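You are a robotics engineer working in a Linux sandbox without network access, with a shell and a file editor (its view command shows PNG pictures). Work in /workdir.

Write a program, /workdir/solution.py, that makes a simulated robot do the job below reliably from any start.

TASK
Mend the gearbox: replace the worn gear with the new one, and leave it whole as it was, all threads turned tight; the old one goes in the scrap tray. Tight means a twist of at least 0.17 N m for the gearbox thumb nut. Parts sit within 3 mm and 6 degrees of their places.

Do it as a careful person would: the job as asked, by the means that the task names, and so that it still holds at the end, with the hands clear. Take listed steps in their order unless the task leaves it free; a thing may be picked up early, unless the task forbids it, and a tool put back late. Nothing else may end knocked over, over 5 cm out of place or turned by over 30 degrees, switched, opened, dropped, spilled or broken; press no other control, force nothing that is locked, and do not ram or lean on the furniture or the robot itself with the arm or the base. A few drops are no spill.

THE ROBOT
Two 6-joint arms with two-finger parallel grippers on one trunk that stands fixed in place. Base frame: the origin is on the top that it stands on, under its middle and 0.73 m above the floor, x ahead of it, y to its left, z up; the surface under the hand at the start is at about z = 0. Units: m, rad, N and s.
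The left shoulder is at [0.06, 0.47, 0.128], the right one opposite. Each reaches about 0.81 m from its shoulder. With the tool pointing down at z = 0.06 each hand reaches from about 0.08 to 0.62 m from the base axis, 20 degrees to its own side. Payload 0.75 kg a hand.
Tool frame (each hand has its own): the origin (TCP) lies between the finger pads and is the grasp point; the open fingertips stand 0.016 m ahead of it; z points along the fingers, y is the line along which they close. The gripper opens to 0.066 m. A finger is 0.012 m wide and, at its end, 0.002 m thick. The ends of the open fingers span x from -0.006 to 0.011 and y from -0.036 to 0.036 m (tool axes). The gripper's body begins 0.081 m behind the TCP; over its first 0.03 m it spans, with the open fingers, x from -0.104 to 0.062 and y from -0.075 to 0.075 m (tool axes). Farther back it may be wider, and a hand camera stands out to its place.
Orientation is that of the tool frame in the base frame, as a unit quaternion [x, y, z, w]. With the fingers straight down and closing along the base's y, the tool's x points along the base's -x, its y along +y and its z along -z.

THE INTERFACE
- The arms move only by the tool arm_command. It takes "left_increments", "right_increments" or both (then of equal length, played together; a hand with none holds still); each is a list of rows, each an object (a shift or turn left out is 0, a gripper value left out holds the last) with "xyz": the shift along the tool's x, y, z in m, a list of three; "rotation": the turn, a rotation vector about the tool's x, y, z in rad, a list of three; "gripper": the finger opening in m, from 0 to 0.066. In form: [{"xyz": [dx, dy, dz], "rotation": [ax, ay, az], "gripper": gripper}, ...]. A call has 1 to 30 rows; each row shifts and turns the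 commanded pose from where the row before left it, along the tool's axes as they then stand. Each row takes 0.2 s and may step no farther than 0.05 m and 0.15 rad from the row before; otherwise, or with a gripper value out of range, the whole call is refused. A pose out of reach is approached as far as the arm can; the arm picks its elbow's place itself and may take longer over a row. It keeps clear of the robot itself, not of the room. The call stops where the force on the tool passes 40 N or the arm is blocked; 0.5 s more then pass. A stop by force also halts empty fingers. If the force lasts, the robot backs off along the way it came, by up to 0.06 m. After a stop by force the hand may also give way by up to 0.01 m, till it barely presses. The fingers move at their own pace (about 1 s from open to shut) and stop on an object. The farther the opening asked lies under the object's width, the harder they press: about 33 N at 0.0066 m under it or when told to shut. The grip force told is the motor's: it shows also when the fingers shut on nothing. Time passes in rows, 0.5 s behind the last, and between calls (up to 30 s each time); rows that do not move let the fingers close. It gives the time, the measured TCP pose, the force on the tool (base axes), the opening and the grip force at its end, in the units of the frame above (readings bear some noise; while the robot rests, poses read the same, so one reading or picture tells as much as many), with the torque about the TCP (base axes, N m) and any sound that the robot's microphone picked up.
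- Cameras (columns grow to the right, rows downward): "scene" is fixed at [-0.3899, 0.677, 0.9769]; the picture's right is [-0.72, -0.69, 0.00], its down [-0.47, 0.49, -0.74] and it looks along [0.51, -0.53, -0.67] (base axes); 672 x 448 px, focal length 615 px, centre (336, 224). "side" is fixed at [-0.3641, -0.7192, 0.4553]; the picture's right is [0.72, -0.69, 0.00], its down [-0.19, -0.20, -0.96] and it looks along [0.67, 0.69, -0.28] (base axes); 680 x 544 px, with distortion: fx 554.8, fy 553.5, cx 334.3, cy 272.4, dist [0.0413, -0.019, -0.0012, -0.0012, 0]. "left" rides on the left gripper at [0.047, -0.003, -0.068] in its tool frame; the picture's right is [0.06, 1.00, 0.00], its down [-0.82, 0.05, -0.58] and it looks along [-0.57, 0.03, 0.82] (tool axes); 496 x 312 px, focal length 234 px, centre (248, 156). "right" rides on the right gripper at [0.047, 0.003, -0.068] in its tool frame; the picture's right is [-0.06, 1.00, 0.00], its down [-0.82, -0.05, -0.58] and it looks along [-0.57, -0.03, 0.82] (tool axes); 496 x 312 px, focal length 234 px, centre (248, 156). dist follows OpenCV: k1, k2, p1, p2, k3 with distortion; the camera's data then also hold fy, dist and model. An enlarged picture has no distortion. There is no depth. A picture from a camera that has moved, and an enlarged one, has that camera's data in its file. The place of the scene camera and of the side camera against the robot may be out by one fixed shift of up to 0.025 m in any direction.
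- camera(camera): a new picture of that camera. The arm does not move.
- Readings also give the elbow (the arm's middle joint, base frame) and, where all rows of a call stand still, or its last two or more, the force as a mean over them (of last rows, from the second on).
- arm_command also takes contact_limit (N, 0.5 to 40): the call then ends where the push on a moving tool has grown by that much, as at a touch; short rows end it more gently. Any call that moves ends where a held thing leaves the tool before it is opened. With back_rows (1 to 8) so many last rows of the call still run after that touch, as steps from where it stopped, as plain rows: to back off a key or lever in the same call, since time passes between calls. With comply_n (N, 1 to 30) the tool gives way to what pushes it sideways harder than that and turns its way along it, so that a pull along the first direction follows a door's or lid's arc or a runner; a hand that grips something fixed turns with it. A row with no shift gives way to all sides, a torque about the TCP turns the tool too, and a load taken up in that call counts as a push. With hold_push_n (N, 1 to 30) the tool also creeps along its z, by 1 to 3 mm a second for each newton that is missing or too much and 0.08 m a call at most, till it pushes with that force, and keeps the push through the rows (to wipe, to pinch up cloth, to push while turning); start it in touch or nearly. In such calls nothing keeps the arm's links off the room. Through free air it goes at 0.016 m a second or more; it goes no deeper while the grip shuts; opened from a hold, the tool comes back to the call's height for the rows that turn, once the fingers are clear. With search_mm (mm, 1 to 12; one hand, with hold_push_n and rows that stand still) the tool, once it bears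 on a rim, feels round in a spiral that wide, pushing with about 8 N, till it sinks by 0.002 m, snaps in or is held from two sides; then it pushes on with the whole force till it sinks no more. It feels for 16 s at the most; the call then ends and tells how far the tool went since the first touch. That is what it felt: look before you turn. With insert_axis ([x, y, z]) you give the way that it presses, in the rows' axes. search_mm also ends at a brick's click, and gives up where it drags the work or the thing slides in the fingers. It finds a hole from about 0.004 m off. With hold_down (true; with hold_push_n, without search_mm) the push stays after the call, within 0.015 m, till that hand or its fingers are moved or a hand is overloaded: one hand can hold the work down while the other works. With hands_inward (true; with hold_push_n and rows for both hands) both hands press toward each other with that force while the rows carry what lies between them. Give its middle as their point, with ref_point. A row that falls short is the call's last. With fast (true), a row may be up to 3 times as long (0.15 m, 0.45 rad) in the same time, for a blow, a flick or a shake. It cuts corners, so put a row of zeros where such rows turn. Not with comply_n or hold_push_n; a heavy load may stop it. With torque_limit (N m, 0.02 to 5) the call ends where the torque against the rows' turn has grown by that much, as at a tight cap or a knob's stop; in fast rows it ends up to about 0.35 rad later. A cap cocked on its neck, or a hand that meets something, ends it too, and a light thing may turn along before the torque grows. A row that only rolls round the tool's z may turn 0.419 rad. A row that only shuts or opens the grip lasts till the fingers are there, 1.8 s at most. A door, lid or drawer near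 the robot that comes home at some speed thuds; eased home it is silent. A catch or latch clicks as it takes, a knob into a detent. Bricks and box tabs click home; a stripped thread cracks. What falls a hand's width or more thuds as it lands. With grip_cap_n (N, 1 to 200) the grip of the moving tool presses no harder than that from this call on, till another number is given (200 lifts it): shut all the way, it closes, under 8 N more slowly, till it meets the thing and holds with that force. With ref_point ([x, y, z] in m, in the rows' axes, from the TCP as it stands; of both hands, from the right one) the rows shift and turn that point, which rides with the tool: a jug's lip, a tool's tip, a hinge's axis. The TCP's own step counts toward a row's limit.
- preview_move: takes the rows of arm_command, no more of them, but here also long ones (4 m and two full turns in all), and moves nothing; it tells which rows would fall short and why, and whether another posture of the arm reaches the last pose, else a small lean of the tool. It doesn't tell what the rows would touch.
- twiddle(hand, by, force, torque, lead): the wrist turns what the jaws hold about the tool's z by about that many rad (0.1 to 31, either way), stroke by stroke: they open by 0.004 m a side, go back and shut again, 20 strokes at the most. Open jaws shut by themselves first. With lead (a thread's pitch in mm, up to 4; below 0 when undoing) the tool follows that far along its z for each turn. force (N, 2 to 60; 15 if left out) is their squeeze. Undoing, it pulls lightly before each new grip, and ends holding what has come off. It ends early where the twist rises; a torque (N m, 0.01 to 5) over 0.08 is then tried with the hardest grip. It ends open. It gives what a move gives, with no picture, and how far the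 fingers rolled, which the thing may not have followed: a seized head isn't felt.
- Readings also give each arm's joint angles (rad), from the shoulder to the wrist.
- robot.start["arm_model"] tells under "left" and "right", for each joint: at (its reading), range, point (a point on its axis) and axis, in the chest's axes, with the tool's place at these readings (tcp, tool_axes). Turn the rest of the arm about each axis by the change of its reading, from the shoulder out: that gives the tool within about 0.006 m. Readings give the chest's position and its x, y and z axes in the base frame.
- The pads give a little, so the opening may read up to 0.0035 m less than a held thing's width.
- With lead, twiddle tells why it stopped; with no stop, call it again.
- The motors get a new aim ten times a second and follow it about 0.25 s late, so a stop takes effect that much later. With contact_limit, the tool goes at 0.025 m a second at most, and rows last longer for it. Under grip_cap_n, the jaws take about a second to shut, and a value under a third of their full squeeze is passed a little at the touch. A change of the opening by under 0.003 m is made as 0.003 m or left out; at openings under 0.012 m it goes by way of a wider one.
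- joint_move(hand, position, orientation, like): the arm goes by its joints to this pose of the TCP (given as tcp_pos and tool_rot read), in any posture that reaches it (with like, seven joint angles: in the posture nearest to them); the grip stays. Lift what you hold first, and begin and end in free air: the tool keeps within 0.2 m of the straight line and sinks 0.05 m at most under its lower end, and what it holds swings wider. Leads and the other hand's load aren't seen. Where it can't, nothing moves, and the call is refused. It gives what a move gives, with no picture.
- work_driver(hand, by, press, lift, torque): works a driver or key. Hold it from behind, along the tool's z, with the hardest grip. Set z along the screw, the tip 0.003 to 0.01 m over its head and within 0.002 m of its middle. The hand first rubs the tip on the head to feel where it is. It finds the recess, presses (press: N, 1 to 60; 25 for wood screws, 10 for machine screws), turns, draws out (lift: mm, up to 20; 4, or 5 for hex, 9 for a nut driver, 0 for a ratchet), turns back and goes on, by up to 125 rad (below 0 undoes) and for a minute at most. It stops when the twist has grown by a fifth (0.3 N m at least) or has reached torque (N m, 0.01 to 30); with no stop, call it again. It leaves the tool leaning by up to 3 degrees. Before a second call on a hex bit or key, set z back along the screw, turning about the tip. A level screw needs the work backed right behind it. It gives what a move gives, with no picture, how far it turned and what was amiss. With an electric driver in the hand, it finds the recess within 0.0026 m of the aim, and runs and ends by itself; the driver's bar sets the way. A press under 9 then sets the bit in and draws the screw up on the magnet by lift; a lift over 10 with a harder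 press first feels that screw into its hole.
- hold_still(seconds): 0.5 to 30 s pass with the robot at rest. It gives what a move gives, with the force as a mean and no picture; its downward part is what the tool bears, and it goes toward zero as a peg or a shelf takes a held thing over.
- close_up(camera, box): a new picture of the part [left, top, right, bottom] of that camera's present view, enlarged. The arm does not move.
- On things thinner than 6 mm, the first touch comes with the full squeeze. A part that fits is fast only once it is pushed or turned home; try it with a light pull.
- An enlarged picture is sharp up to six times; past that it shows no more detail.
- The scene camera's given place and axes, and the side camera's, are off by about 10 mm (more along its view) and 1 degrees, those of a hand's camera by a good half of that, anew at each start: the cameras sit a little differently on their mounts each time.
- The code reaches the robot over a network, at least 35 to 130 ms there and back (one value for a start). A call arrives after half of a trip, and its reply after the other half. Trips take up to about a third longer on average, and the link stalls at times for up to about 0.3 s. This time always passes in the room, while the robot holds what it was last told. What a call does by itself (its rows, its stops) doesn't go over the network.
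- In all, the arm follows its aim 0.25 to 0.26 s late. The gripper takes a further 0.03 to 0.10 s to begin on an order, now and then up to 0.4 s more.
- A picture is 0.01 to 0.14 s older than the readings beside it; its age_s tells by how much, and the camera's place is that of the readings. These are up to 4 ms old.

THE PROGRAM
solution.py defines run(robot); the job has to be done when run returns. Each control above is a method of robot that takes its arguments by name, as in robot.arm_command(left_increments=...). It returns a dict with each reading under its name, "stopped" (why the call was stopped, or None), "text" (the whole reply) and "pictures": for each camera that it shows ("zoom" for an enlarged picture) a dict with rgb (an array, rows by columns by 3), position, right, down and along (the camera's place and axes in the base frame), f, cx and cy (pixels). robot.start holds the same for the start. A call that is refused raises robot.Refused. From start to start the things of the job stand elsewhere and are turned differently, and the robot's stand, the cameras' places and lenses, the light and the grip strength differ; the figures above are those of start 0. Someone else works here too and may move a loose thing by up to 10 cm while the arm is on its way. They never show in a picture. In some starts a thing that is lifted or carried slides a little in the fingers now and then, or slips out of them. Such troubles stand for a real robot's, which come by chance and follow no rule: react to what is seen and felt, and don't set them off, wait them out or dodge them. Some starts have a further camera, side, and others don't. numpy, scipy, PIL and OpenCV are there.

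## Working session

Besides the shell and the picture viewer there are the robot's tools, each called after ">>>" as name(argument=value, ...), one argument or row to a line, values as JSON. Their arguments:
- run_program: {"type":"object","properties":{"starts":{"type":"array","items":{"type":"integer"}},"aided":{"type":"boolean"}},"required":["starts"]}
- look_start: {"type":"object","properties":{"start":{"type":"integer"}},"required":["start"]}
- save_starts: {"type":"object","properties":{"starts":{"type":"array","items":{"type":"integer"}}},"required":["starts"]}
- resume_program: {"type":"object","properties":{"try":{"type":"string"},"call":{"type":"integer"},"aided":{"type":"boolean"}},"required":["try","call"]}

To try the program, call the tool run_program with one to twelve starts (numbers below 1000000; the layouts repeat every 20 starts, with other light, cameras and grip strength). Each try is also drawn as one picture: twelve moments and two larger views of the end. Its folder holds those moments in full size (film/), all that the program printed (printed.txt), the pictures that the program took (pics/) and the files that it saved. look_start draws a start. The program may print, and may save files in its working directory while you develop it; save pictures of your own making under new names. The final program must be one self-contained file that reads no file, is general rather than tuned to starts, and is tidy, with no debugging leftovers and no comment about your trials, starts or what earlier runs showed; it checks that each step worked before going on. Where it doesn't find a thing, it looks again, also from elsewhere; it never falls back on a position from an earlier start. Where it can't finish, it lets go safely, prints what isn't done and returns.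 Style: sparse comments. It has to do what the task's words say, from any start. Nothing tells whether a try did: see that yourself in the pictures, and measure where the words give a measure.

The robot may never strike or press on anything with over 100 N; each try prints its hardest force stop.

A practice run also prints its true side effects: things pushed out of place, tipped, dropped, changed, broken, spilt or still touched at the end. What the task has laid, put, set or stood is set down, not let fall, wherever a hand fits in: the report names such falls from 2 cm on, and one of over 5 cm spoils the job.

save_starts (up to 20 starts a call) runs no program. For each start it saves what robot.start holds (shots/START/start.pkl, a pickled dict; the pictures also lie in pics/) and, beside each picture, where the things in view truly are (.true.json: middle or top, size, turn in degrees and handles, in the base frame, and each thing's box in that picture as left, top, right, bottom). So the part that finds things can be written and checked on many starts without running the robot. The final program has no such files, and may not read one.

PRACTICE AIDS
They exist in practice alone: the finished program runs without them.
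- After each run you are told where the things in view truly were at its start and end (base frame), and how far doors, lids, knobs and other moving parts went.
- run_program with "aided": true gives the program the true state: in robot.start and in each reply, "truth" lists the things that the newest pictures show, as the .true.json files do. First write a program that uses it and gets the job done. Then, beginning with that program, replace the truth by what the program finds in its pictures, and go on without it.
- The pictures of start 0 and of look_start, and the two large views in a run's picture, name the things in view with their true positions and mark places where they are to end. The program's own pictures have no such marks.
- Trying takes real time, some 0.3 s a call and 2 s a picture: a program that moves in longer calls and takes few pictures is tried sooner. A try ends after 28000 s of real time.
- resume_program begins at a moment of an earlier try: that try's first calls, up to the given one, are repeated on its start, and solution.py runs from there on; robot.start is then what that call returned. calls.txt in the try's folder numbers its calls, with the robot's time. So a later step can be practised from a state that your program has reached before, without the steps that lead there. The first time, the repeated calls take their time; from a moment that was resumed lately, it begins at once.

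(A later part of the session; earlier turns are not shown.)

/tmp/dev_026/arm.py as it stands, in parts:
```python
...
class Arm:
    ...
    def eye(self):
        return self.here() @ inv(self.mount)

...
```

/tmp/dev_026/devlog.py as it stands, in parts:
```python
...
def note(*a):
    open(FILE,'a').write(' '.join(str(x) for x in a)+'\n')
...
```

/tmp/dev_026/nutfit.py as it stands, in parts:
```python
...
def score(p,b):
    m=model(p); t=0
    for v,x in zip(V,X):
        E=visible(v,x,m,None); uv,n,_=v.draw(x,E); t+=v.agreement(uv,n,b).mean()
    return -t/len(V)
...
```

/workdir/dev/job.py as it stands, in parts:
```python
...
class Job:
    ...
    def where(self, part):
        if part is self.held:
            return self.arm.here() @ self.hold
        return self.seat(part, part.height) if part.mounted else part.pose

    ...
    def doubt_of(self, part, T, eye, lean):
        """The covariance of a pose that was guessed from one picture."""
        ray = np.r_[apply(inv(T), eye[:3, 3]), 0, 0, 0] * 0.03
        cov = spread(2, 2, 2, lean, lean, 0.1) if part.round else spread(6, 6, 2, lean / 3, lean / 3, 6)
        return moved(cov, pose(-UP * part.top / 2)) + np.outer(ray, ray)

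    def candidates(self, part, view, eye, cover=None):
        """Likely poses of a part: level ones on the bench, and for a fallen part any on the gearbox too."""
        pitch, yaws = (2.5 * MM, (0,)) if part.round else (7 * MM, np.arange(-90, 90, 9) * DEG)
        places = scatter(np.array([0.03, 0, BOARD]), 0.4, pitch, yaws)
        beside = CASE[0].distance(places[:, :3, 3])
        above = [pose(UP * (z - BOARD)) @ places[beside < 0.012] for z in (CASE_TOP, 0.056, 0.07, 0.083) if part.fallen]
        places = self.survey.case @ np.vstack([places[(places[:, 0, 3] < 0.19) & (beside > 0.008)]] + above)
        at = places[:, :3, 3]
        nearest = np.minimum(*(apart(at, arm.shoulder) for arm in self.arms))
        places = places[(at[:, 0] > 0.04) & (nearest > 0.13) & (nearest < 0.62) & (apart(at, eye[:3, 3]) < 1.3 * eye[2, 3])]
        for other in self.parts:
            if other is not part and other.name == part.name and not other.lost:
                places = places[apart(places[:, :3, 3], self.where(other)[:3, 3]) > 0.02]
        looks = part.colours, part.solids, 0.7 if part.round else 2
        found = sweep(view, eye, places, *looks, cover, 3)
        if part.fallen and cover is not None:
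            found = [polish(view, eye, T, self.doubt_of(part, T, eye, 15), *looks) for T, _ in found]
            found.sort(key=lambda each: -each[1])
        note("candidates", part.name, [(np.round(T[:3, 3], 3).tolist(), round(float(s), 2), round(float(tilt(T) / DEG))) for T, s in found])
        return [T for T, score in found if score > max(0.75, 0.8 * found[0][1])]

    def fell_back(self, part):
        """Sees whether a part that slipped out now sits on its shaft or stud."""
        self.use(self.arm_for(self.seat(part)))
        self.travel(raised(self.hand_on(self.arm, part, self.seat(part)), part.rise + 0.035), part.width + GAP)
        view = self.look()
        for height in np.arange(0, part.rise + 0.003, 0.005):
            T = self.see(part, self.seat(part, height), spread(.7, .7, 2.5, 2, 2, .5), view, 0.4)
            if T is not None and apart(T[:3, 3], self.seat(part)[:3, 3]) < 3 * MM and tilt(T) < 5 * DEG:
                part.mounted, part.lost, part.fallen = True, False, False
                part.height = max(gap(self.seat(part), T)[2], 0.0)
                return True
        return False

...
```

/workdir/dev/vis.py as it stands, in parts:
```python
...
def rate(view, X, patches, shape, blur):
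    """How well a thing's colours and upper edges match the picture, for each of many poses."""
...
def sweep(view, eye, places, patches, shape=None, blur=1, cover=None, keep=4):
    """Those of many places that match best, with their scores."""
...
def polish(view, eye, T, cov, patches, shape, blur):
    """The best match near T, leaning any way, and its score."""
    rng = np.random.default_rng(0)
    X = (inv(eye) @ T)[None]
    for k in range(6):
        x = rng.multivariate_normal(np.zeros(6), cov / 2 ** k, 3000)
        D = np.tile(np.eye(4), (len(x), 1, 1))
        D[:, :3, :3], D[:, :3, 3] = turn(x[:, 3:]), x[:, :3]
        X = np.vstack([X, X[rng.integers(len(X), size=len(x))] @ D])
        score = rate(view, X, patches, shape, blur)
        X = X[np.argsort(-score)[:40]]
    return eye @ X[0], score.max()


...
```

```bash
cd /workdir; for s in 145 150 157 147; do echo == $s; grep -v -E "went|settle" runs/027_start$s/log.txt | grep -A16 -m1 DROP | cut -c1-210; done
```

```text
== 145
DROP thumb nut 168.6 [  6.  66. 105.] G [ 0.178 -0.018] [('gearbox thumb nut', [0.181, 0.052, 0.09], 0, 73.0), ('gearbox thumb nut', [0.175, -0.103, 0.089], 0, -90.0)]
TROUBLE 168.6 dropped on purpose
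 look 099 l 174.4 0.63 258 surprise [-0.1  0.2 -0.3 -0.1 -0.   0.4] at [ -0.8  86.9 137.6] G [177.7 -18.5  -0.2] m [ 1.1  0.1 -0.4  0.4]
 see  100_thumb l 174.4 0.06 11 col 0.27 moved [ 0.1  0.5 -3.3  0.1  0.2 -0.7] at [178.6  69.5  84.3] tilt 0.3 [([0.181, 0.052, 0.09], 0), ([0.175, -0.103, 0.089], 0)]
 see  101_thumb l 174.4 0.08 15 col 0.35 moved [ 0.4  0.1 -3.5 -0.4 -0.5  0.1] at [178.3  69.9  89.5] tilt 0.6 [([0.181, 0.052, 0.09], 0), ([0.175, -0.103, 0.089], 0)]
candidates thumb nut [([0.19, -0.084, 0.07], 1.39, 0), ([0.217, -0.059, 0.043], 1.38, 0), ([0.24, -0.039, 0.009], 1.17, 0)]
 look 105 r 185.0 0.70 359 surprise [-0.1 -0.2 -0.3  0.7  0.3 -0.2] at [  -8.  -168.6  180.1] G [177.6 -18.5  -0.3] m [ 0.8 -0.  -0.1  0.1]
candidates thumb nut [([0.183, 0.027, 0.094], 1.92, 29), ([0.182, 0.041, 0.086], 1.9, 32), ([0.179, -0.1, 0.072], 1.5, 4)]
 see  106_thumb r 185.0 0.22 43 col 0.94 moved [-6.   2.7  2.5 -5.1 -4.7 -8.3] at [182.7  33.9  91.3] tilt 34.5 [([0.181, 0.052, 0.09], 0), ([0.175, -0.103, 0.089], 0)]
 see  107_thumb r 185.0 0.19 38 col 0.89 moved [-5.1 -0.2 -0.3 -1.9 -8.9  3.6] at [183.5  45.3  86.6] tilt 40.6 [([0.181, 0.052, 0.09], 0), ([0.175, -0.103, 0.089], 0)]
FINGERS left 0.76 [-6.6 -8.3  7.7]
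 look 114 l 198.1 0.58 299 surprise [ 0.6  0.3 -0.4 -0.   0.  -0.2] at [-11.  170.  182.3] G [178.  -18.2  -0.2] m [ 1.1  0.1 -0.4  0.4]
candidates thumb nut [([0.18, -0.102, 0.084], 2.13, 31), ([0.188, 0.041, 0.09], 1.88, 62), ([0.189, 0.033, 0.076], 1.83, 46)]
 see  115_thumb l 198.1 0.19 37 col 1.00 moved [ 0.1 -2.2 -2.1  8.7 -7.4  4. ] at [ 177.4 -102.9   85.8] tilt 39.7 [([0.181, 0.052, 0.09], 0), ([0.175, -0.103, 0.089], 0)]
 see  116_thumb l 198.1 0.28 52 col 0.97 moved [ 4.7 -0.8  2.6  1.3 19.2  3.8] at [186.   45.5  87.5] tilt 43.1 [([0.181, 0.052, 0.09], 0), ([0.175, -0.103, 0.089], 0)]
 see  117_thumb l 198.1 0.26 49 col 0.88 moved [ 9.7  0.2 -9.2  2.1  1.5  2. ] at [186.3  42.9  84.6] tilt 44.3 [([0.181, 0.052, 0.09], 0), ([0.175, -0.103, 0.089], 0)]
 look 120 r 209.1 0.70 359 surprise [-0.2 -0.1 -0.1 -0.  -0.   0. ] at [  -9.3 -168.5  181.3] G [177.9 -18.1  -0.2] m [ 0.9  0.  -0.1  0.1]
== 150
DROP bridge 259.3 [ 14.   4. 102.] G [0.322 0.034] [('bearing bridge', [0.386, 0.028, 0.031], 169, -87.0)]
TROUBLE 259.3 dropped on purpose
 look 139 l 264.3 0.61 204 surprise [-0.2 -0.  -0.4 -0.2  0.   0.1] at [ -0.1  14.5 131.6] G [322.5  33.7  -0.1] m [0.8 0.3 0.3 0.3]
 see  139_bridge l 264.3 0.12 17 col 0.20 moved [-0.2  1.   1.5  0.9  3.5 -0.5] at [323.6  33.5  71.5] tilt 3.7 [([0.386, 0.028, 0.031], 169)]
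 see  139_bridge l 264.3 0.12 19 col 0.20 moved [ 0.4  1.   4.6  0.8  4.2 -0.7] at [323.6  34.1  73.4] tilt 4.3 [([0.386, 0.028, 0.031], 169)]
 see  139_bridge l 264.3 0.09 19 col 0.40 moved [ 0.1  1.8 -3.4  1.1 -0.8 -0.5] at [324.4  33.8  86.4] tilt 1.4 [([0.386, 0.028, 0.031], 169)]
 see  139_bridge l 264.3 0.09 19 col 0.40 moved [ 0.3  1.6 -0.8  0.4  0.4 -0.6] at [324.1  34.   88.8] tilt 0.6 [([0.386, 0.028, 0.031], 169)]
candidates bridge [([0.387, 0.033, 0.009], 1.12, 0), ([0.393, -0.009, 0.009], 1.06, 0), ([0.393, -0.03, 0.009], 0.98, 0)]
 look 142 l 271.4 0.60 201 surprise [ 0.7  0.1 -0.1  0.2  0.1  0. ] at [ -3.5  88.8 180.1] G [322.6  33.7  -0.1] m [0.8 0.3 0.3 0.3]
candidates bridge [([0.385, 0.027, 0.026], 1.65, 15), ([0.384, 0.028, 0.028], 1.65, 15), ([0.383, 0.028, 0.029], 1.64, 15)]
 see  142_bridge l 271.4 0.77 176 col 1.00 moved [ 1.2 -1.  -1.3  7.4  5.7 -1.9] at [383.2  27.3  27.6] tilt 11.0 [([0.386, 0.028, 0.031], 169)]
 see  144_bridge l 277.5 0.92 202 col 0.88 moved [-0.1  0.3  1.7  0.4 -0.1  0.5] at [383.5  27.6  25.9] tilt 10.8 [([0.386, 0.028, 0.031], 169)]
 see  147_bridge l 281.2 0.89 146 col 0.88 moved [-0.2 -0.3  0.4  0.8 -0.1 -0.2] at [383.2  27.4  25.5] tilt 10.6 [([0.386, 0.028, 0.031], 169)]
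    STOP 293.1 stopped in row 3 (left hand): the force on the tool passed its limit at 48 N (the readings are from after the stop); the commanded pose is now the measured one
TROUBLE 293.1 stopped in row 3 (left hand): the force on the tool passed its limit at 48 N (the readings are from after the stop)
 see  161_bridge l 298.5 0.92 150 col 0.88 moved [ 0.1  0.6 -0.5 -0.2 -0.1  0.3] at [383.8  27.4  26. ] tilt 10.6 [([0.386, 0.028, 0.031], 169)]
 see  164_bridge l 301.9 0.90 148 col 0.88 moved [ 0.1 -0.6  0.1  0.   0.  -0.4] at [383.2  27.5  25.9] tilt 10.6 [([0.386, 0.028, 0.031], 169)]
== 157
DROP bridge 252.8 [ 15. -24.  93.] G [ 0.323 -0.062] [('bearing bridge', [0.37, -0.092, 0.047], 3, -100.0)]
TROUBLE 252.8 dropped on purpose
 look 136 r 258.0 0.56 198 surprise [ 0.1 -0.2 -0.   0.1  0.1 -0.2] at [ -1.7 -19.4 138.7] G [323.4 -62.2  -0. ] m [ 0.7 -0.3  0.   0.2]
 see  136_bridge r 258.0 0.12 19 col 0.20 moved [ 0.4  0.1  3.6  0.5 -1.3 -0. ] at [323.4 -62.6  69.4] tilt 1.4 [([0.37, -0.092, 0.047], 3)]
 see  136_bridge r 258.0 0.10 15 col 0.18 moved [ 0.3 -0.6 -1.2 -0.3  0.3  0.3] at [324.  -62.5  79.2] tilt 0.4 [([0.37, -0.092, 0.047], 3)]
 see  136_bridge r 258.0 0.09 14 col 0.13 moved [ 0.3 -0.3  1.5 -0.3 -3.2 -0. ] at [323.7 -62.5  81.5] tilt 3.2 [([0.37, -0.092, 0.047], 3)]
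 see  136_bridge r 258.0 0.08 13 col 0.12 moved [-0.1 -0.1 -0.8 -0.3  1.2  0.2] at [323.5 -62.   88.8] tilt 1.2 [([0.37, -0.092, 0.047], 3)]
candidates bridge [([0.415, -0.077, 0.009], 1.31, 0), ([0.374, -0.161, 0.083], 1.27, 0), ([0.408, -0.098, 0.009], 1.17, 0)]
 look 139 r 264.4 0.61 185 surprise [-0.1  0.6  0.4 -0.5  0.1 -0.1] at [ 17.8 -96.3 182. ] G [323.4 -62.2   0.1] m [ 0.7 -0.3  0.   0.2]
candidates bridge [([0.371, -0.087, 0.038], 1.51, 12), ([0.372, -0.086, 0.037], 1.51, 11), ([0.363, -0.122, 0.039], 1.3, 4)]
 see  139_bridge r 264.4 0.73 167 col 1.00 moved [ 1.8 -0.  -2.8 -0.5  3.5  0.5] at [370.  -88.6  40.8] tilt 8.7 [([0.37, -0.092, 0.047], 3)]
 see  141_bridge r 270.2 0.76 132 col 0.88 moved [ 1.   1.8 -0.  -6.2  0.5  0. ] at [368.1 -89.3  40.5] tilt 2.5 [([0.37, -0.092, 0.047], 3)]
 see  144_bridge r 273.6 0.85 138 col 0.88 moved [ 0.4 -0.5 -1.7 -1.6  0.4  0.4] at [368.1 -89.8  42.3] tilt 1.6 [([0.37, -0.092, 0.047], 3)]
    STOP 283.8 stopped in row 3 (right hand): the force on the tool passed its limit at 40 N (the readings are from after the stop); the commanded pose is now the measured one
TROUBLE 283.8 stopped in row 3 (right hand): the force on the tool passed its limit at 40 N (the readings are from after the stop)
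 see  156_bridge r 288.9 0.82 136 col 0.88 moved [-0.2  0.1 -0.7 -2.5  0.6 -0.1] at [368.3 -89.6  42.9] tilt 2.5 [([0.37, -0.092, 0.047], 3)]
 see  158_bridge r 291.0 0.86 140 col 0.88 moved [ 0.4  0.3 -0.  -2.   0.5  0.1] at [368.2 -89.9  42.9] tilt 2.0 [([0.37, -0.092, 0.047], 3)]
== 147
DROP bridge 242.1 [  4.   7. 101.] G [ 0.179 -0.114] [('bearing bridge', [0.237, -0.119, 0.032], 169, -85.0)]
TROUBLE 242.1 dropped on purpose
 look 129 r 246.8 0.57 199 surprise [ 0.3 -0.3 -0.8  0.5  0.3  0.1] at [ -0.5 -17.  138. ] G [ 178.8 -114.3    0.7] m [0.9 0.  0.1 0.1]
 see  129_bridge r 246.8 0.05 8 col 0.12 moved [ 0.3 -0.8 -1.  -0.5 -1.   0.2] at [ 179.6 -114.6   74. ] tilt 1.1 [([0.237, -0.119, 0.032], 169)]
 see  129_bridge r 246.8 0.06 9 col 0.12 moved [-0.2 -0.5 -2.7 -0.6 -2.5  0.1] at [ 179.3 -114.1   80.7] tilt 2.6 [([0.237, -0.119, 0.032], 169)]
 see  129_bridge r 246.8 0.06 8 col 0.12 moved [-0.  -0.3  1.2 -0.5 -1.8  0. ] at [ 179.1 -114.2   81.8] tilt 1.9 [([0.237, -0.119, 0.032], 169)]
 see  129_bridge r 246.8 0.05 8 col 0.12 moved [-0.3  0.1 -1.8  0.1  2.8  0. ] at [ 178.7 -114.    89.8] tilt 2.8 [([0.237, -0.119, 0.032], 169)]
candidates bridge [([0.215, -0.115, 0.056], 1.4, 0), ([0.194, -0.129, 0.083], 1.37, 0), ([0.25, -0.1, 0.009], 1.2, 0)]
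 look 132 r 253.4 0.52 279 surprise [-0.2 -0.   0.2  0.  -0.2  0.2] at [  -8.9 -101.4  182.2] G [ 178.8 -114.2    0.7] m [0.9 0.  0.1 0.1]
candidates bridge [([0.242, -0.116, 0.026], 1.73, 15), ([0.238, -0.119, 0.032], 1.72, 9), ([0.236, -0.12, 0.037], 1.69, 7)]
 see  132_bridge r 253.4 0.58 155 col 1.00 moved [-2.1 -1.7  1.6  3.1 -5.1  0.2] at [ 244.7 -114.7   24. ] tilt 20.5 [([0.237, -0.119, 0.032], 169)]
 see  134_bridge r 260.3 0.68 143 col 0.75 moved [ 1.6  2.5 -3.7 -8.3  3.7  0.2] at [ 241.6 -117.3   26.5] tilt 12.1 [([0.237, -0.119, 0.032], 169)]
 see  137_bridge r 263.7 0.75 119 col 0.75 moved [-0.7  1.6 -0.6 -5.  -0.7 -0.3] at [ 239.9 -116.8   27. ] tilt 10.8 [([0.237, -0.119, 0.032], 169)]
    STOP 278.4 stopped in row 3 (right hand): the force on the tool passed its limit at 47 N (the readings are from after the stop); the commanded pose is now the measured one
TROUBLE 278.4 stopped in row 3 (right hand): the force on the tool passed its limit at 47 N (the readings are from after the stop)
 see  153_bridge r 284.7 0.73 113 col 0.81 moved [ 0.3  3.1 -0.4 -1.2 -0.5 -0. ] at [ 236.8 -117.5   27.3] tilt 11.1 [([0.234, -0.119, 0.032], 169)]
 see  156_bridge r 288.1 0.73 111 col 0.75 moved [ 0.   0.3  0.2 -0.  -0.1 -0.2] at [ 236.5 -117.5   27. ] tilt 11.1 [([0.234, -0.119, 0.032], 169)]
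```

```bash
cd /workdir; python3 - <<'E'
p='dev/job.py'; s=open(p).read()
a=s.index('        for other in self.parts:\n            if other is not part and other.name'); b=s.index('    def fell_back(')
s=s[:a]+'''        for twin in self.parts:
            if twin is not part and twin.name == part.name and not twin.lost:
                ray = self.where(twin)[:3, 3] - eye[:3, 3]
                aside = np.linalg.norm(np.cross(places[:, :3, 3] - eye[:3, 3], ray), axis=1) / np.linalg.norm(ray)
                places = places[aside > 0.017]
        looks = part.colours, part.solids, 0.7 if part.round else 2
        found = sweep(view, eye, places, *looks, cover, 3)
        note("candidates", part.name, [(np.round(T[:3, 3], 3).tolist(), round(float(s), 2)) for T, s in found])
        found = [T for T, score in found if score > max(0.75, 0.8 * found[0][1])]
        if part.fallen and cover is not None:
            found += [polish(view, eye, T, self.doubt_of(part, T, eye, 15), *looks) for T in found]
        return found

'''+s[b:]
open(p,'w').write(s)
p='dev/vis.py'; s=open(p).read()
s=s.replace('"""The best match near T, leaning any way, and its score."""','"""The best match near T, leaning any way."""').replace("    return eye @ X[0], score.max()\n","    return eye @ X[0]\n")
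s=s.replace("""        score = rate(view, X, patches, shape, blur)
        X = X[np.argsort(-score)[:40]]
""","""        X = X[np.argsort(-rate(view, X, patches, shape, blur))[:40]]
""")
open(p,'w').write(s)
E
python3 dev/build.py dev; python3 dev/mock.py 3 | cut -c1-200; cat dev/summ.py
```

```text
The gearbox is mended.
3 t 551 calls 226 pics 104 far 0.518 room (np.float64(0.0218), 209, array([ 0.325, -0.113,  0.021])) short [] l:thumb(110,120) r:thumb(-89,-139) r:bridge(100,-79) r:middle(-9,-159) l:worn(0,178)
"""summary of a batch: python3 dev/summ.py 018"""
import sys,glob,re
for d in sorted(glob.glob('/workdir/runs/%s_*'%sys.argv[1])):
    try: L=open(d+'/log.txt').read().split('\n')
    except FileNotFoundError: continue
    steps=[l for l in L if l.startswith('=== STEP')]
    print('##',d.split('/')[-1],' '.join(l.split('clock')[1].split()[0].split('.')[0] for l in steps))
    step=0
    for l in L:
        if l.startswith('=== STEP'): step=l.split()[2]
        if re.match(r'TROUBLE|UNMEAS|HOLD|SEAT|ENTER|PULL|LAY|NUT|SCRAP|TIGHTEN|    STOP',l):
            w=re.sub(r' +',' ',l); n=[float(x) for x in re.findall(r'-?\d+\.?\d*(?:e-?\d+)?',l)]
            odd=True
            if l.startswith('HOLD'): odd=max(map(abs,n[:3]))>1.5 or n[3]>3
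            if l.startswith('SEAT'): odd=max(map(abs,n[:3]))>1.5 or n[3]>1.5
            if l.startswith('ENTER'): odd=n[0]>(31 if 'gear' in l else 11 if 'bridge' in l else 6.5)
            if l.startswith('PULL'): odd='None' in l or (n[1]>6)!=(n[2]>7.55)
            if l.startswith('LAY'): odd=abs(n[4])>2.5
            if l.startswith('NUT'): odd='None' in l or (len(n)>1 and abs(n[0]-n[1])>1.2)
            if l.startswith('SCRAP'): odd=max(map(abs,n[:2]))>6
            if 'STOP' in l: odd='torque' not in l
            if odd: print('  ',step,w[:150])
```

>>> run_program(
  starts=[130,148,160,161,162,163,164,165,166,167,169,171],
  aided=true,
)

```text
start 130: the program ran to its end; ended at 769 s after 427 calls; force stops 0; side effects: none; picture: runs/028_start130/film.png
truly, at the start (base frame, m): output gear middle [0.325, -0.001, 0.048], turned -90.0 degrees; new gear middle [0.474, -0.16, 0.019], turned -100.0 degrees; middle gear middle [0.325, 0.035, 0.058], turned -90.0 degrees; bearing bridge middle [0.325, 0.035, 0.077], turned -90.0 degrees; gearbox thumb nut middle [0.325, 0.123, 0.089], turned -90.0 degrees; gearbox thumb nut middle [0.325, -0.053, 0.089], turned -90.0 degrees; worn gear middle [0.325, 0.071, 0.053], turned -90.0 degrees; scrap top [0.325, 0.213, 0.013], turned -90.0 degrees; gearbox case middle [0.35, 0.035, 0.049], turned -90.0 degrees; gearbox board middle [0.36, 0.035, 0.005], turned -90.0 degrees; scrap tray middle [0.325, 0.213, 0.02], turned -90.0 degrees; gearbox leaflet middle [0.636, 0.058, 0.133], turned -90.0 degrees; dust cloth middle [0.501, 0.424, 0.001], its own corners [[0.368, 0.56, 0.002], [0.364, 0.3, 0.001], [0.627, 0.293, 0.001], [0.63, 0.553, 0.002]], 100% lying open
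truly, at the end (base frame, m): output gear middle [0.326, -0.002, 0.048], turned -90.0 degrees; new gear middle [0.327, 0.07, 0.053], turned -101.0 degrees; middle gear middle [0.327, 0.034, 0.058], turned -90.0 degrees; bearing bridge middle [0.327, 0.034, 0.077], turned -90.0 degrees; gearbox thumb nut middle [0.327, 0.122, 0.089], turned 50.0 degrees; gearbox thumb nut middle [0.326, -0.054, 0.089], turned 49.0 degrees; worn gear middle [0.326, 0.208, 0.023], turned -90.0 degrees; scrap top [0.327, 0.211, 0.013], turned -90.0 degrees; dust cloth middle [0.501, 0.424, 0.001], its own corners [[0.368, 0.56, 0.002], [0.364, 0.3, 0.001], [0.627, 0.293, 0.001], [0.63, 0.553, 0.002]], 100% lying open; scrap tray middle [0.327, 0.211, 0.02], turned -90.0 degrees; gearbox case middle [0.351, 0.034, 0.049], turned -90.0 degrees; gearbox board middle [0.362, 0.033, 0.005], turned -90.0 degrees
The gearbox is mended.

start 148: the program ran to its end; ended at 745 s after 417 calls; force stops 0; side effects: none; picture: runs/028_start148/film.png
truly, at the start (base frame, m): output gear middle [0.225, -0.101, 0.048], turned -90.0 degrees; new gear middle [0.341, -0.256, 0.019], turned 24.0 degrees; middle gear middle [0.225, -0.065, 0.058], turned -90.0 degrees; bearing bridge middle [0.225, -0.065, 0.077], turned -90.0 degrees; gearbox thumb nut middle [0.225, 0.023, 0.089], turned -90.0 degrees; gearbox thumb nut middle [0.225, -0.153, 0.089], turned -90.0 degrees; worn gear middle [0.225, -0.029, 0.053], turned -90.0 degrees; scrap top [0.225, 0.113, 0.013], turned -90.0 degrees; scrap tray middle [0.225, 0.113, 0.02], turned -90.0 degrees; gearbox case middle [0.25, -0.065, 0.049], turned -90.0 degrees; gearbox board middle [0.26, -0.065, 0.005], turned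 -90.0 degrees; gearbox leaflet middle [0.532, -0.063, 0.133], turned -91.0 degrees; dust cloth middle [0.401, 0.324, 0.001], its own corners [[0.268, 0.46, 0.002], [0.264, 0.2, 0.001], [0.527, 0.193, 0.001], [0.53, 0.453, 0.002]], 100% lying open
truly, at the end (base frame, m): output gear middle [0.219, -0.099, 0.048], turned -91.0 degrees; new gear middle [0.221, -0.027, 0.053], turned 22.0 degrees; middle gear middle [0.22, -0.063, 0.058], turned -92.0 degrees; bearing bridge middle [0.22, -0.063, 0.077], turned -91.0 degrees; gearbox thumb nut middle [0.222, 0.025, 0.089], turned 38.0 degrees; gearbox thumb nut middle [0.218, -0.151, 0.089], turned 38.0 degrees; worn gear middle [0.225, 0.109, 0.023], turned -89.0 degrees; scrap top [0.225, 0.114, 0.013], turned -90.0 degrees; dust cloth middle [0.401, 0.324, 0.001], its own corners [[0.268, 0.46, 0.002], [0.264, 0.2, 0.001], [0.527, 0.193, 0.001], [0.53, 0.453, 0.002]], 100% lying open; scrap tray middle [0.225, 0.114, 0.02], turned -90.0 degrees; gearbox leaflet middle [0.532, -0.063, 0.133], turned -91.0 degrees; gearbox board middle [0.26, -0.064, 0.005], turned -90.0 degrees; gearbox case middle [0.245, -0.063, 0.049], turned -91.0 degrees
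The gearbox is mended.

start 160: the program ran to its end; ended at 678 s after 378 calls; force stops 0; side effects: none; picture: runs/028_start160/film.png
truly, at the start (base frame, m): output gear middle [0.175, -0.001, 0.048], turned -90.0 degrees; new gear middle [0.295, -0.178, 0.019], turned 165.0 degrees; middle gear middle [0.175, 0.035, 0.058], turned -90.0 degrees; bearing bridge middle [0.175, 0.035, 0.077], turned -90.0 degrees; gearbox thumb nut middle [0.175, 0.123, 0.089], turned -90.0 degrees; gearbox thumb nut middle [0.175, -0.053, 0.089], turned -90.0 degrees; worn gear middle [0.175, 0.071, 0.053], turned -90.0 degrees; scrap top [0.175, 0.213, 0.013], turned -90.0 degrees; scrap tray middle [0.175, 0.213, 0.02], turned -90.0 degrees; dust cloth middle [0.351, 0.424, 0.001], its own corners [[0.218, 0.56, 0.002], [0.214, 0.3, 0.001], [0.477, 0.293, 0.001], [0.48, 0.553, 0.002]], 100% lying open; gearbox case middle [0.2, 0.035, 0.049], turned -90.0 degrees; gearbox board middle [0.21, 0.035, 0.005], turned -90.0 degrees; gearbox leaflet middle [0.486, 0.026, 0.133], turned -91.0 degrees
truly, at the end (base frame, m): output gear middle [0.175, -0.002, 0.048], turned -90.0 degrees; new gear middle [0.176, 0.069, 0.053], turned 166.0 degrees; middle gear middle [0.176, 0.034, 0.058], turned -90.0 degrees; bearing bridge middle [0.176, 0.033, 0.077], turned -90.0 degrees; gearbox thumb nut middle [0.175, 0.121, 0.089], turned 45.0 degrees; gearbox thumb nut middle [0.175, -0.055, 0.089], turned 44.0 degrees; worn gear middle [0.178, 0.213, 0.023], turned -89.0 degrees; scrap top [0.175, 0.213, 0.013], turned -90.0 degrees; dust cloth middle [0.351, 0.424, 0.001], its own corners [[0.218, 0.56, 0.002], [0.214, 0.3, 0.001], [0.477, 0.293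, 0.001], [0.48, 0.553, 0.002]], 100% lying open; scrap tray middle [0.175, 0.213, 0.02], turned -90.0 degrees; gearbox leaflet middle [0.486, 0.026, 0.133], turned -91.0 degrees; gearbox case middle [0.2, 0.033, 0.049], turned -90.0 degrees; gearbox board middle [0.21, 0.034, 0.005], turned -90.0 degrees
The gearbox is mended.

start 161: the program ran to its end; ended at 703 s after 379 calls; force stops 0; side effects: none; picture: runs/028_start161/film.png
truly, at the start (base frame, m): output gear middle [0.225, -0.051, 0.048], turned -90.0 degrees; new gear middle [0.261, -0.226, 0.019], turned 34.0 degrees; middle gear middle [0.225, -0.015, 0.058], turned -90.0 degrees; bearing bridge middle [0.225, -0.015, 0.077], turned -90.0 degrees; gearbox thumb nut middle [0.225, 0.073, 0.089], turned -90.0 degrees; gearbox thumb nut middle [0.225, -0.103, 0.089], turned -90.0 degrees; worn gear middle [0.225, 0.021, 0.053], turned -90.0 degrees; scrap top [0.225, 0.163, 0.013], turned -90.0 degrees; gearbox case middle [0.25, -0.015, 0.049], turned -90.0 degrees; gearbox leaflet middle [0.528, -0.025, 0.133], turned -89.0 degrees; scrap tray middle [0.225, 0.163, 0.02], turned -90.0 degrees; gearbox board middle [0.26, -0.015, 0.005], turned -90.0 degrees; dust cloth middle [0.401, 0.374, 0.001], its own corners [[0.268, 0.51, 0.002], [0.264, 0.25, 0.001], [0.527, 0.243, 0.001], [0.53, 0.503, 0.002]], 100% lying open
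truly, at the end (base frame, m): output gear middle [0.219, -0.052, 0.048], turned -91.0 degrees; new gear middle [0.221, 0.021, 0.053], turned 32.0 degrees; middle gear middle [0.22, -0.016, 0.058], turned -92.0 degrees; bearing bridge middle [0.219, -0.016, 0.077], turned -91.0 degrees; gearbox thumb nut middle [0.222, 0.072, 0.089], turned 45.0 degrees; gearbox thumb nut middle [0.218, -0.104, 0.089], turned 37.0 degrees; worn gear middle [0.224, 0.16, 0.023], turned -90.0 degrees; scrap top [0.225, 0.163, 0.013], turned -90.0 degrees; dust cloth middle [0.401, 0.374, 0.001], its own corners [[0.268, 0.51, 0.002], [0.264, 0.25, 0.001], [0.527, 0.243, 0.001], [0.53, 0.503, 0.002]], 100% lying open; scrap tray middle [0.225, 0.163, 0.02], turned -90.0 degrees; gearbox leaflet middle [0.528, -0.025, 0.133], turned -89.0 degrees; gearbox board middle [0.26, -0.015, 0.005], turned -90.0 degrees
The gearbox is mended.

start 162: the program ran to its end; ended at 738 s after 419 calls; force stops 0; side effects: none; picture: runs/028_start162/film.png
truly, at the start (base frame, m): output gear middle [0.175, -0.151, 0.048], turned -90.0 degrees; new gear middle [0.267, -0.354, 0.015], turned -6.0 degrees; middle gear middle [0.175, -0.115, 0.058], turned -90.0 degrees; bearing bridge middle [0.175, -0.115, 0.077], turned -90.0 degrees; gearbox thumb nut middle [0.175, -0.027, 0.089], turned -90.0 degrees; gearbox thumb nut middle [0.175, -0.203, 0.089], turned -90.0 degrees; worn gear middle [0.175, -0.079, 0.053], turned -90.0 degrees; scrap top [0.175, 0.063, 0.013], turned -90.0 degrees; scrap tray middle [0.175, 0.063, 0.02], turned -90.0 degrees; gearbox case middle [0.2, -0.115, 0.049], turned -90.0 degrees; gearbox board middle [0.21, -0.115, 0.005], turned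 -90.0 degrees; gearbox leaflet middle [0.481, -0.131, 0.133], turned -88.0 degrees; dust cloth middle [0.351, 0.274, 0.001], its own corners [[0.218, 0.41, 0.002], [0.214, 0.15, 0.001], [0.477, 0.143, 0.001], [0.48, 0.403, 0.002]], 100% lying open
truly, at the end (base frame, m): output gear middle [0.176, -0.148, 0.048], turned -89.0 degrees; new gear middle [0.175, -0.076, 0.053], turned -7.0 degrees; middle gear middle [0.175, -0.112, 0.058], turned -89.0 degrees; bearing bridge middle [0.176, -0.112, 0.077], turned -89.0 degrees; gearbox thumb nut middle [0.174, -0.024, 0.089], turned 41.0 degrees; gearbox thumb nut middle [0.177, -0.2, 0.089], turned 43.0 degrees; worn gear middle [0.179, 0.068, 0.023], turned -60.0 degrees; scrap top [0.175, 0.065, 0.013], turned -90.0 degrees; dust cloth middle [0.351, 0.274, 0.001], its own corners [[0.218, 0.41, 0.002], [0.214, 0.15, 0.001], [0.477, 0.143, 0.001], [0.48, 0.403, 0.002]], 100% lying open; gearbox leaflet middle [0.481, -0.131, 0.133], turned -88.0 degrees; gearbox board middle [0.211, -0.112, 0.005], turned -90.0 degrees; gearbox case middle [0.2, -0.112, 0.049], turned -89.0 degrees; scrap tray middle [0.175, 0.065, 0.02], turned -90.0 degrees
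Trying again: the gearbox is not where it was
The gearbox is mended.

start 163: the program ran to its end; ended at 747 s after 434 calls; force stops 0; side effects: none; picture: runs/028_start163/film.png
truly, at the start (base frame, m): output gear middle [0.225, -0.051, 0.048], turned -90.0 degrees; new gear middle [0.273, -0.228, 0.019], turned -110.0 degrees; middle gear middle [0.225, -0.015, 0.058], turned -90.0 degrees; bearing bridge middle [0.225, -0.015, 0.077], turned -90.0 degrees; gearbox thumb nut middle [0.225, 0.073, 0.089], turned -90.0 degrees; gearbox thumb nut middle [0.225, -0.103, 0.089], turned -90.0 degrees; worn gear middle [0.225, 0.021, 0.053], turned -90.0 degrees; scrap top [0.225, 0.163, 0.013], turned -90.0 degrees; scrap tray middle [0.225, 0.163, 0.02], turned -90.0 degrees; gearbox case middle [0.25, -0.015, 0.049], turned -90.0 degrees; gearbox leaflet middle [0.525, -0.015, 0.133], turned -90.0 degrees; gearbox board middle [0.26, -0.015, 0.005], turned -90.0 degrees; dust cloth middle [0.401, 0.374, 0.001], its own corners [[0.268, 0.51, 0.002], [0.264, 0.25, 0.001], [0.527, 0.243, 0.001], [0.53, 0.503, 0.002]], 100% lying open
truly, at the end (base frame, m): output gear middle [0.225, -0.049, 0.048], turned -91.0 degrees; new gear middle [0.225, 0.024, 0.053], turned -110.0 degrees; middle gear middle [0.225, -0.012, 0.058], turned -91.0 degrees; bearing bridge middle [0.225, -0.012, 0.077], turned -91.0 degrees; gearbox thumb nut middle [0.226, 0.076, 0.089], turned 43.0 degrees; gearbox thumb nut middle [0.224, -0.1, 0.089], turned 39.0 degrees; worn gear middle [0.226, 0.162, 0.023], turned -89.0 degrees; scrap top [0.226, 0.164, 0.013], turned -90.0 degrees; dust cloth middle [0.401, 0.374, 0.001], its own corners [[0.268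, 0.51, 0.002], [0.264, 0.25, 0.001], [0.527, 0.243, 0.001], [0.53, 0.503, 0.002]], 100% lying open; scrap tray middle [0.226, 0.164, 0.02], turned -90.0 degrees; gearbox leaflet middle [0.525, -0.015, 0.133], turned -90.0 degrees
Trying again: the bridge is not where it was
The gearbox is mended.

start 164: the program ran to its end; ended at 801 s after 455 calls; force stops 0; side effects: none; picture: runs/028_start164/film.png
truly, at the start (base frame, m): output gear middle [0.175, -0.001, 0.048], turned -90.0 degrees; new gear middle [0.248, -0.208, 0.014], turned 92.0 degrees; middle gear middle [0.175, 0.035, 0.058], turned -90.0 degrees; bearing bridge middle [0.175, 0.035, 0.077], turned -90.0 degrees; gearbox thumb nut middle [0.175, 0.123, 0.089], turned -90.0 degrees; gearbox thumb nut middle [0.175, -0.053, 0.089], turned -90.0 degrees; worn gear middle [0.175, 0.071, 0.053], turned -90.0 degrees; scrap top [0.175, 0.213, 0.013], turned -90.0 degrees; scrap tray middle [0.175, 0.213, 0.02], turned -90.0 degrees; dust cloth middle [0.351, 0.424, 0.001], its own corners [[0.218, 0.56, 0.002], [0.214, 0.3, 0.001], [0.477, 0.293, 0.001], [0.48, 0.553, 0.002]], 100% lying open; gearbox leaflet middle [0.488, 0.035, 0.133], turned -91.0 degrees; gearbox case middle [0.2, 0.035, 0.049], turned -90.0 degrees; gearbox board middle [0.21, 0.035, 0.005], turned -90.0 degrees
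truly, at the end (base frame, m): output gear middle [0.176, 0.001, 0.048], turned -90.0 degrees; new gear middle [0.176, 0.073, 0.053], turned 92.0 degrees; middle gear middle [0.176, 0.037, 0.058], turned -90.0 degrees; bearing bridge middle [0.176, 0.037, 0.077], turned -90.0 degrees; gearbox thumb nut middle [0.176, 0.125, 0.089], turned 39.0 degrees; gearbox thumb nut middle [0.175, -0.051, 0.089], turned 9.0 degrees; worn gear middle [0.173, 0.207, 0.023], turned -90.0 degrees; scrap top [0.175, 0.213, 0.013], turned -90.0 degrees; dust cloth middle [0.351, 0.424, 0.001], its own corners [[0.218, 0.56, 0.002], [0.214, 0.3, 0.001], [0.477, 0.293, 0.001], [0.48, 0.553, 0.002]], 100% lying open; scrap tray middle [0.175, 0.213, 0.02], turned -90.0 degrees; gearbox leaflet middle [0.488, 0.035, 0.133], turned -91.0 degrees; gearbox case middle [0.201, 0.037, 0.049], turned -90.0 degrees
Trying again: the new gear slid in the fingers
The gearbox is mended.

start 165: the program ran to its end; ended at 722 s after 415 calls; force stops 0; side effects: none; picture: runs/028_start165/film.png
truly, at the start (base frame, m): output gear middle [0.175, -0.051, 0.048], turned -90.0 degrees; new gear middle [0.292, -0.212, 0.019], turned 25.0 degrees; middle gear middle [0.175, -0.015, 0.058], turned -90.0 degrees; bearing bridge middle [0.175, -0.015, 0.077], turned -90.0 degrees; gearbox thumb nut middle [0.175, 0.073, 0.089], turned -90.0 degrees; gearbox thumb nut middle [0.175, -0.103, 0.089], turned -90.0 degrees; worn gear middle [0.175, 0.021, 0.053], turned -90.0 degrees; scrap top [0.175, 0.163, 0.013], turned -90.0 degrees; gearbox leaflet middle [0.476, -0.034, 0.133], turned -91.0 degrees; gearbox case middle [0.2, -0.015, 0.049], turned -90.0 degrees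; gearbox board middle [0.21, -0.015, 0.005], turned -90.0 degrees; dust cloth middle [0.351, 0.374, 0.001], its own corners [[0.218, 0.51, 0.002], [0.214, 0.25, 0.001], [0.477, 0.243, 0.001], [0.48, 0.503, 0.002]], 100% lying open; scrap tray middle [0.175, 0.163, 0.02], turned -90.0 degrees
truly, at the end (base frame, m): output gear middle [0.176, -0.052, 0.048], turned -90.0 degrees; new gear middle [0.175, 0.019, 0.053], turned 27.0 degrees; middle gear middle [0.176, -0.017, 0.058], turned -90.0 degrees; bearing bridge middle [0.176, -0.016, 0.077], turned -89.0 degrees; gearbox thumb nut middle [0.175, 0.071, 0.089], turned 44.0 degrees; gearbox thumb nut middle [0.176, -0.105, 0.089], turned 41.0 degrees; worn gear middle [0.175, 0.162, 0.023], turned -90.0 degrees; scrap top [0.175, 0.163, 0.013], turned -90.0 degrees; dust cloth middle [0.351, 0.374, 0.001], its own corners [[0.218, 0.51, 0.002], [0.214, 0.25, 0.001], [0.477, 0.243, 0.001], [0.48, 0.503, 0.002]], 100% lying open; scrap tray middle [0.175, 0.163, 0.02], turned -90.0 degrees; gearbox leaflet middle [0.476, -0.034, 0.133], turned -91.0 degrees
Trying again: the new gear is not where it was
The gearbox is mended.

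start 166: the program ran to its end; ended at 778 s after 425 calls; force stops 0; side effects: none; picture: runs/028_start166/film.png
truly, at the start (base frame, m): output gear middle [0.325, -0.101, 0.048], turned -90.0 degrees; new gear middle [0.341, -0.283, 0.019], turned 45.0 degrees; middle gear middle [0.325, -0.065, 0.058], turned -90.0 degrees; bearing bridge middle [0.325, -0.065, 0.077], turned -90.0 degrees; gearbox thumb nut middle [0.325, 0.023, 0.089], turned -90.0 degrees; gearbox thumb nut middle [0.325, -0.153, 0.089], turned -90.0 degrees; worn gear middle [0.325, -0.029, 0.053], turned -90.0 degrees; scrap top [0.325, 0.113, 0.013], turned -90.0 degrees; gearbox case middle [0.35, -0.065, 0.049], turned -90.0 degrees; scrap tray middle [0.325, 0.113, 0.02], turned -90.0 degrees; gearbox board middle [0.36, -0.065, 0.005], turned -90.0 degrees; gearbox leaflet middle [0.625, -0.057, 0.133], turned -90.0 degrees; dust cloth middle [0.501, 0.324, 0.001], its own corners [[0.368, 0.46, 0.002], [0.364, 0.2, 0.001], [0.627, 0.193, 0.001], [0.63, 0.453, 0.002]], 100% lying open
truly, at the end (base frame, m): output gear middle [0.324, -0.1, 0.048], turned -92.0 degrees; new gear middle [0.326, -0.028, 0.053], turned 42.0 degrees; middle gear middle [0.325, -0.064, 0.058], turned -92.0 degrees; bearing bridge middle [0.325, -0.064, 0.077], turned -92.0 degrees; gearbox thumb nut middle [0.328, 0.024, 0.089], turned 43.0 degrees; gearbox thumb nut middle [0.322, -0.152, 0.089], turned 47.0 degrees; worn gear middle [0.325, 0.111, 0.023], turned -90.0 degrees; scrap top [0.326, 0.112, 0.013], turned -90.0 degrees; dust cloth middle [0.501, 0.324, 0.001], its own corners [[0.368, 0.46, 0.002], [0.364, 0.2, 0.001], [0.627, 0.193, 0.001], [0.63,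 0.453, 0.002]], 100% lying open; scrap tray middle [0.326, 0.112, 0.02], turned -90.0 degrees; gearbox case middle [0.35, -0.065, 0.049], turned -92.0 degrees; gearbox board middle [0.361, -0.066, 0.005], turned -90.0 degrees
The gearbox is mended.

start 167: the program ran to its end; ended at 762 s after 440 calls; force stops 1, the hardest at 40 N; side effects: none; picture: runs/028_start167/film.png
truly, at the start (base frame, m): output gear middle [0.175, -0.151, 0.048], turned -90.0 degrees; new gear middle [0.325, -0.299, 0.019], turned -1.0 degrees; middle gear middle [0.175, -0.115, 0.058], turned -90.0 degrees; bearing bridge middle [0.175, -0.115, 0.077], turned -90.0 degrees; gearbox thumb nut middle [0.175, -0.027, 0.089], turned -90.0 degrees; gearbox thumb nut middle [0.175, -0.203, 0.089], turned -90.0 degrees; worn gear middle [0.175, -0.079, 0.053], turned -90.0 degrees; scrap top [0.175, 0.063, 0.013], turned -90.0 degrees; scrap tray middle [0.175, 0.063, 0.02], turned -90.0 degrees; gearbox case middle [0.2, -0.115, 0.049], turned -90.0 degrees; gearbox leaflet middle [0.482, -0.097, 0.133], turned -92.0 degrees; gearbox board middle [0.21, -0.115, 0.005], turned -90.0 degrees; dust cloth middle [0.351, 0.274, 0.001], its own corners [[0.218, 0.41, 0.002], [0.214, 0.15, 0.001], [0.477, 0.143, 0.001], [0.48, 0.403, 0.002]], 100% lying open
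truly, at the end (base frame, m): output gear middle [0.174, -0.155, 0.048], turned -91.0 degrees; new gear middle [0.175, -0.083, 0.053], turned -2.0 degrees; middle gear middle [0.174, -0.119, 0.058], turned -90.0 degrees; bearing bridge middle [0.174, -0.119, 0.077], turned -91.0 degrees; gearbox thumb nut middle [0.176, -0.031, 0.089], turned -158.0 degrees; gearbox thumb nut middle [0.172, -0.207, 0.089], turned 43.0 degrees; worn gear middle [0.177, 0.064, 0.023], turned -60.0 degrees; scrap top [0.175, 0.063, 0.013], turned -90.0 degrees; dust cloth middle [0.351, 0.274, 0.001], its own corners [[0.218, 0.41, 0.002], [0.214, 0.15, 0.001], [0.477, 0.143, 0.001], [0.48, 0.403, 0.002]], 100% lying open; gearbox leaflet middle [0.482, -0.097, 0.133], turned -92.0 degrees; gearbox board middle [0.21, -0.116, 0.005], turned -90.0 degrees; gearbox case middle [0.199, -0.12, 0.049], turned -91.0 degrees; scrap tray middle [0.175, 0.063, 0.02], turned -90.0 degrees
Trying again: the middle gear is not where it was
Trying again: stopped in row 13 (left hand): the force on the tool passed its limit at 40 N (the readings are from after the stop)
The gearbox is mended.

start 169: the program ran to its end; ended at 691 s after 394 calls; force stops 0; side effects: none; picture: runs/028_start169/film.png
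truly, at the start (base frame, m): output gear middle [0.225, -0.101, 0.048], turned -90.0 degrees; new gear middle [0.375, -0.238, 0.019], turned -29.0 degrees; middle gear middle [0.225, -0.065, 0.058], turned -90.0 degrees; bearing bridge middle [0.225, -0.065, 0.077], turned -90.0 degrees; gearbox thumb nut middle [0.225, 0.023, 0.089], turned -90.0 degrees; gearbox thumb nut middle [0.225, -0.153, 0.089], turned -90.0 degrees; worn gear middle [0.225, -0.029, 0.053], turned -90.0 degrees; scrap top [0.225, 0.113, 0.013], turned -90.0 degrees; scrap tray middle [0.225, 0.113, 0.02], turned -90.0 degrees; gearbox case middle [0.25, -0.065, 0.049], turned -90.0 degrees; gearbox board middle [0.26, -0.065, 0.005], turned -90.0 degrees; gearbox leaflet middle [0.534, -0.078, 0.133], turned -91.0 degrees; dust cloth middle [0.401, 0.324, 0.001], its own corners [[0.268, 0.46, 0.002], [0.264, 0.2, 0.001], [0.527, 0.193, 0.001], [0.53, 0.453, 0.002]], 100% lying open
truly, at the end (base frame, m): output gear middle [0.224, -0.099, 0.048], turned -91.0 degrees; new gear middle [0.226, -0.028, 0.053], turned -29.0 degrees; middle gear middle [0.225, -0.063, 0.058], turned -91.0 degrees; bearing bridge middle [0.225, -0.064, 0.077], turned -91.0 degrees; gearbox thumb nut middle [0.226, 0.025, 0.089], turned 41.0 degrees; gearbox thumb nut middle [0.224, -0.151, 0.089], turned 50.0 degrees; worn gear middle [0.226, 0.108, 0.023], turned -90.0 degrees; scrap top [0.226, 0.112, 0.013], turned -90.0 degrees; dust cloth middle [0.401, 0.324, 0.001], its own corners [[0.268, 0.46, 0.002], [0.264, 0.2, 0.001], [0.527, 0.193, 0.001], [0.53, 0.453, 0.002]], 100% lying open; scrap tray middle [0.226, 0.112, 0.02], turned -90.0 degrees; gearbox leaflet middle [0.534, -0.078, 0.133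], turned -91.0 degrees; gearbox board middle [0.262, -0.067, 0.005], turned -90.0 degrees; gearbox case middle [0.25, -0.064, 0.049], turned -91.0 degrees
The gearbox is mended.

start 171: the program ran to its end; ended at 684 s after 391 calls; force stops 0; side effects: none; picture: runs/028_start171/film.png
truly, at the start (base frame, m): output gear middle [0.275, -0.201, 0.048], turned -90.0 degrees; new gear middle [0.424, -0.291, 0.019], turned 83.0 degrees; middle gear middle [0.275, -0.165, 0.058], turned -90.0 degrees; bearing bridge middle [0.275, -0.165, 0.077], turned -90.0 degrees; gearbox thumb nut middle [0.275, -0.077, 0.089], turned -90.0 degrees; gearbox thumb nut middle [0.275, -0.253, 0.089], turned -90.0 degrees; worn gear middle [0.275, -0.129, 0.053], turned -90.0 degrees; scrap top [0.275, 0.013, 0.013], turned -90.0 degrees; gearbox case middle [0.3, -0.165, 0.049], turned -90.0 degrees; dust cloth middle [0.451, 0.224, 0.001], its own corners [[0.318, 0.36, 0.002], [0.314, 0.1, 0.001], [0.577, 0.093, 0.001], [0.58, 0.353, 0.002]], 100% lying open; gearbox board middle [0.31, -0.165, 0.005], turned -90.0 degrees; gearbox leaflet middle [0.579, -0.2, 0.133], turned -88.0 degrees; scrap tray middle [0.275, 0.013, 0.02], turned -90.0 degrees
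truly, at the end (base frame, m): output gear middle [0.273, -0.198, 0.048], turned -89.0 degrees; new gear middle [0.271, -0.126, 0.053], turned 84.0 degrees; middle gear middle [0.272, -0.162, 0.058], turned -88.0 degrees; bearing bridge middle [0.272, -0.162, 0.077], turned -89.0 degrees; gearbox thumb nut middle [0.27, -0.074, 0.089], turned 51.0 degrees; gearbox thumb nut middle [0.274, -0.25, 0.089], turned 43.0 degrees; worn gear middle [0.278, 0.021, 0.023], turned -90.0 degrees; scrap top [0.278, 0.018, 0.013], turned -90.0 degrees; dust cloth middle [0.451, 0.224, 0.001], its own corners [[0.318, 0.36, 0.002], [0.314, 0.1, 0.001], [0.577, 0.093, 0.001], [0.58, 0.353, 0.002]], 100% lying open; gearbox case middle [0.297, -0.161, 0.049], turned -88.0 degrees; gearbox board middle [0.312, -0.16, 0.005], turned -90.0 degrees; gearbox leaflet middle [0.579, -0.2, 0.133], turned -88.0 degrees; scrap tray middle [0.278, 0.018, 0.02], turned -90.0 degrees
The gearbox is mended.
```

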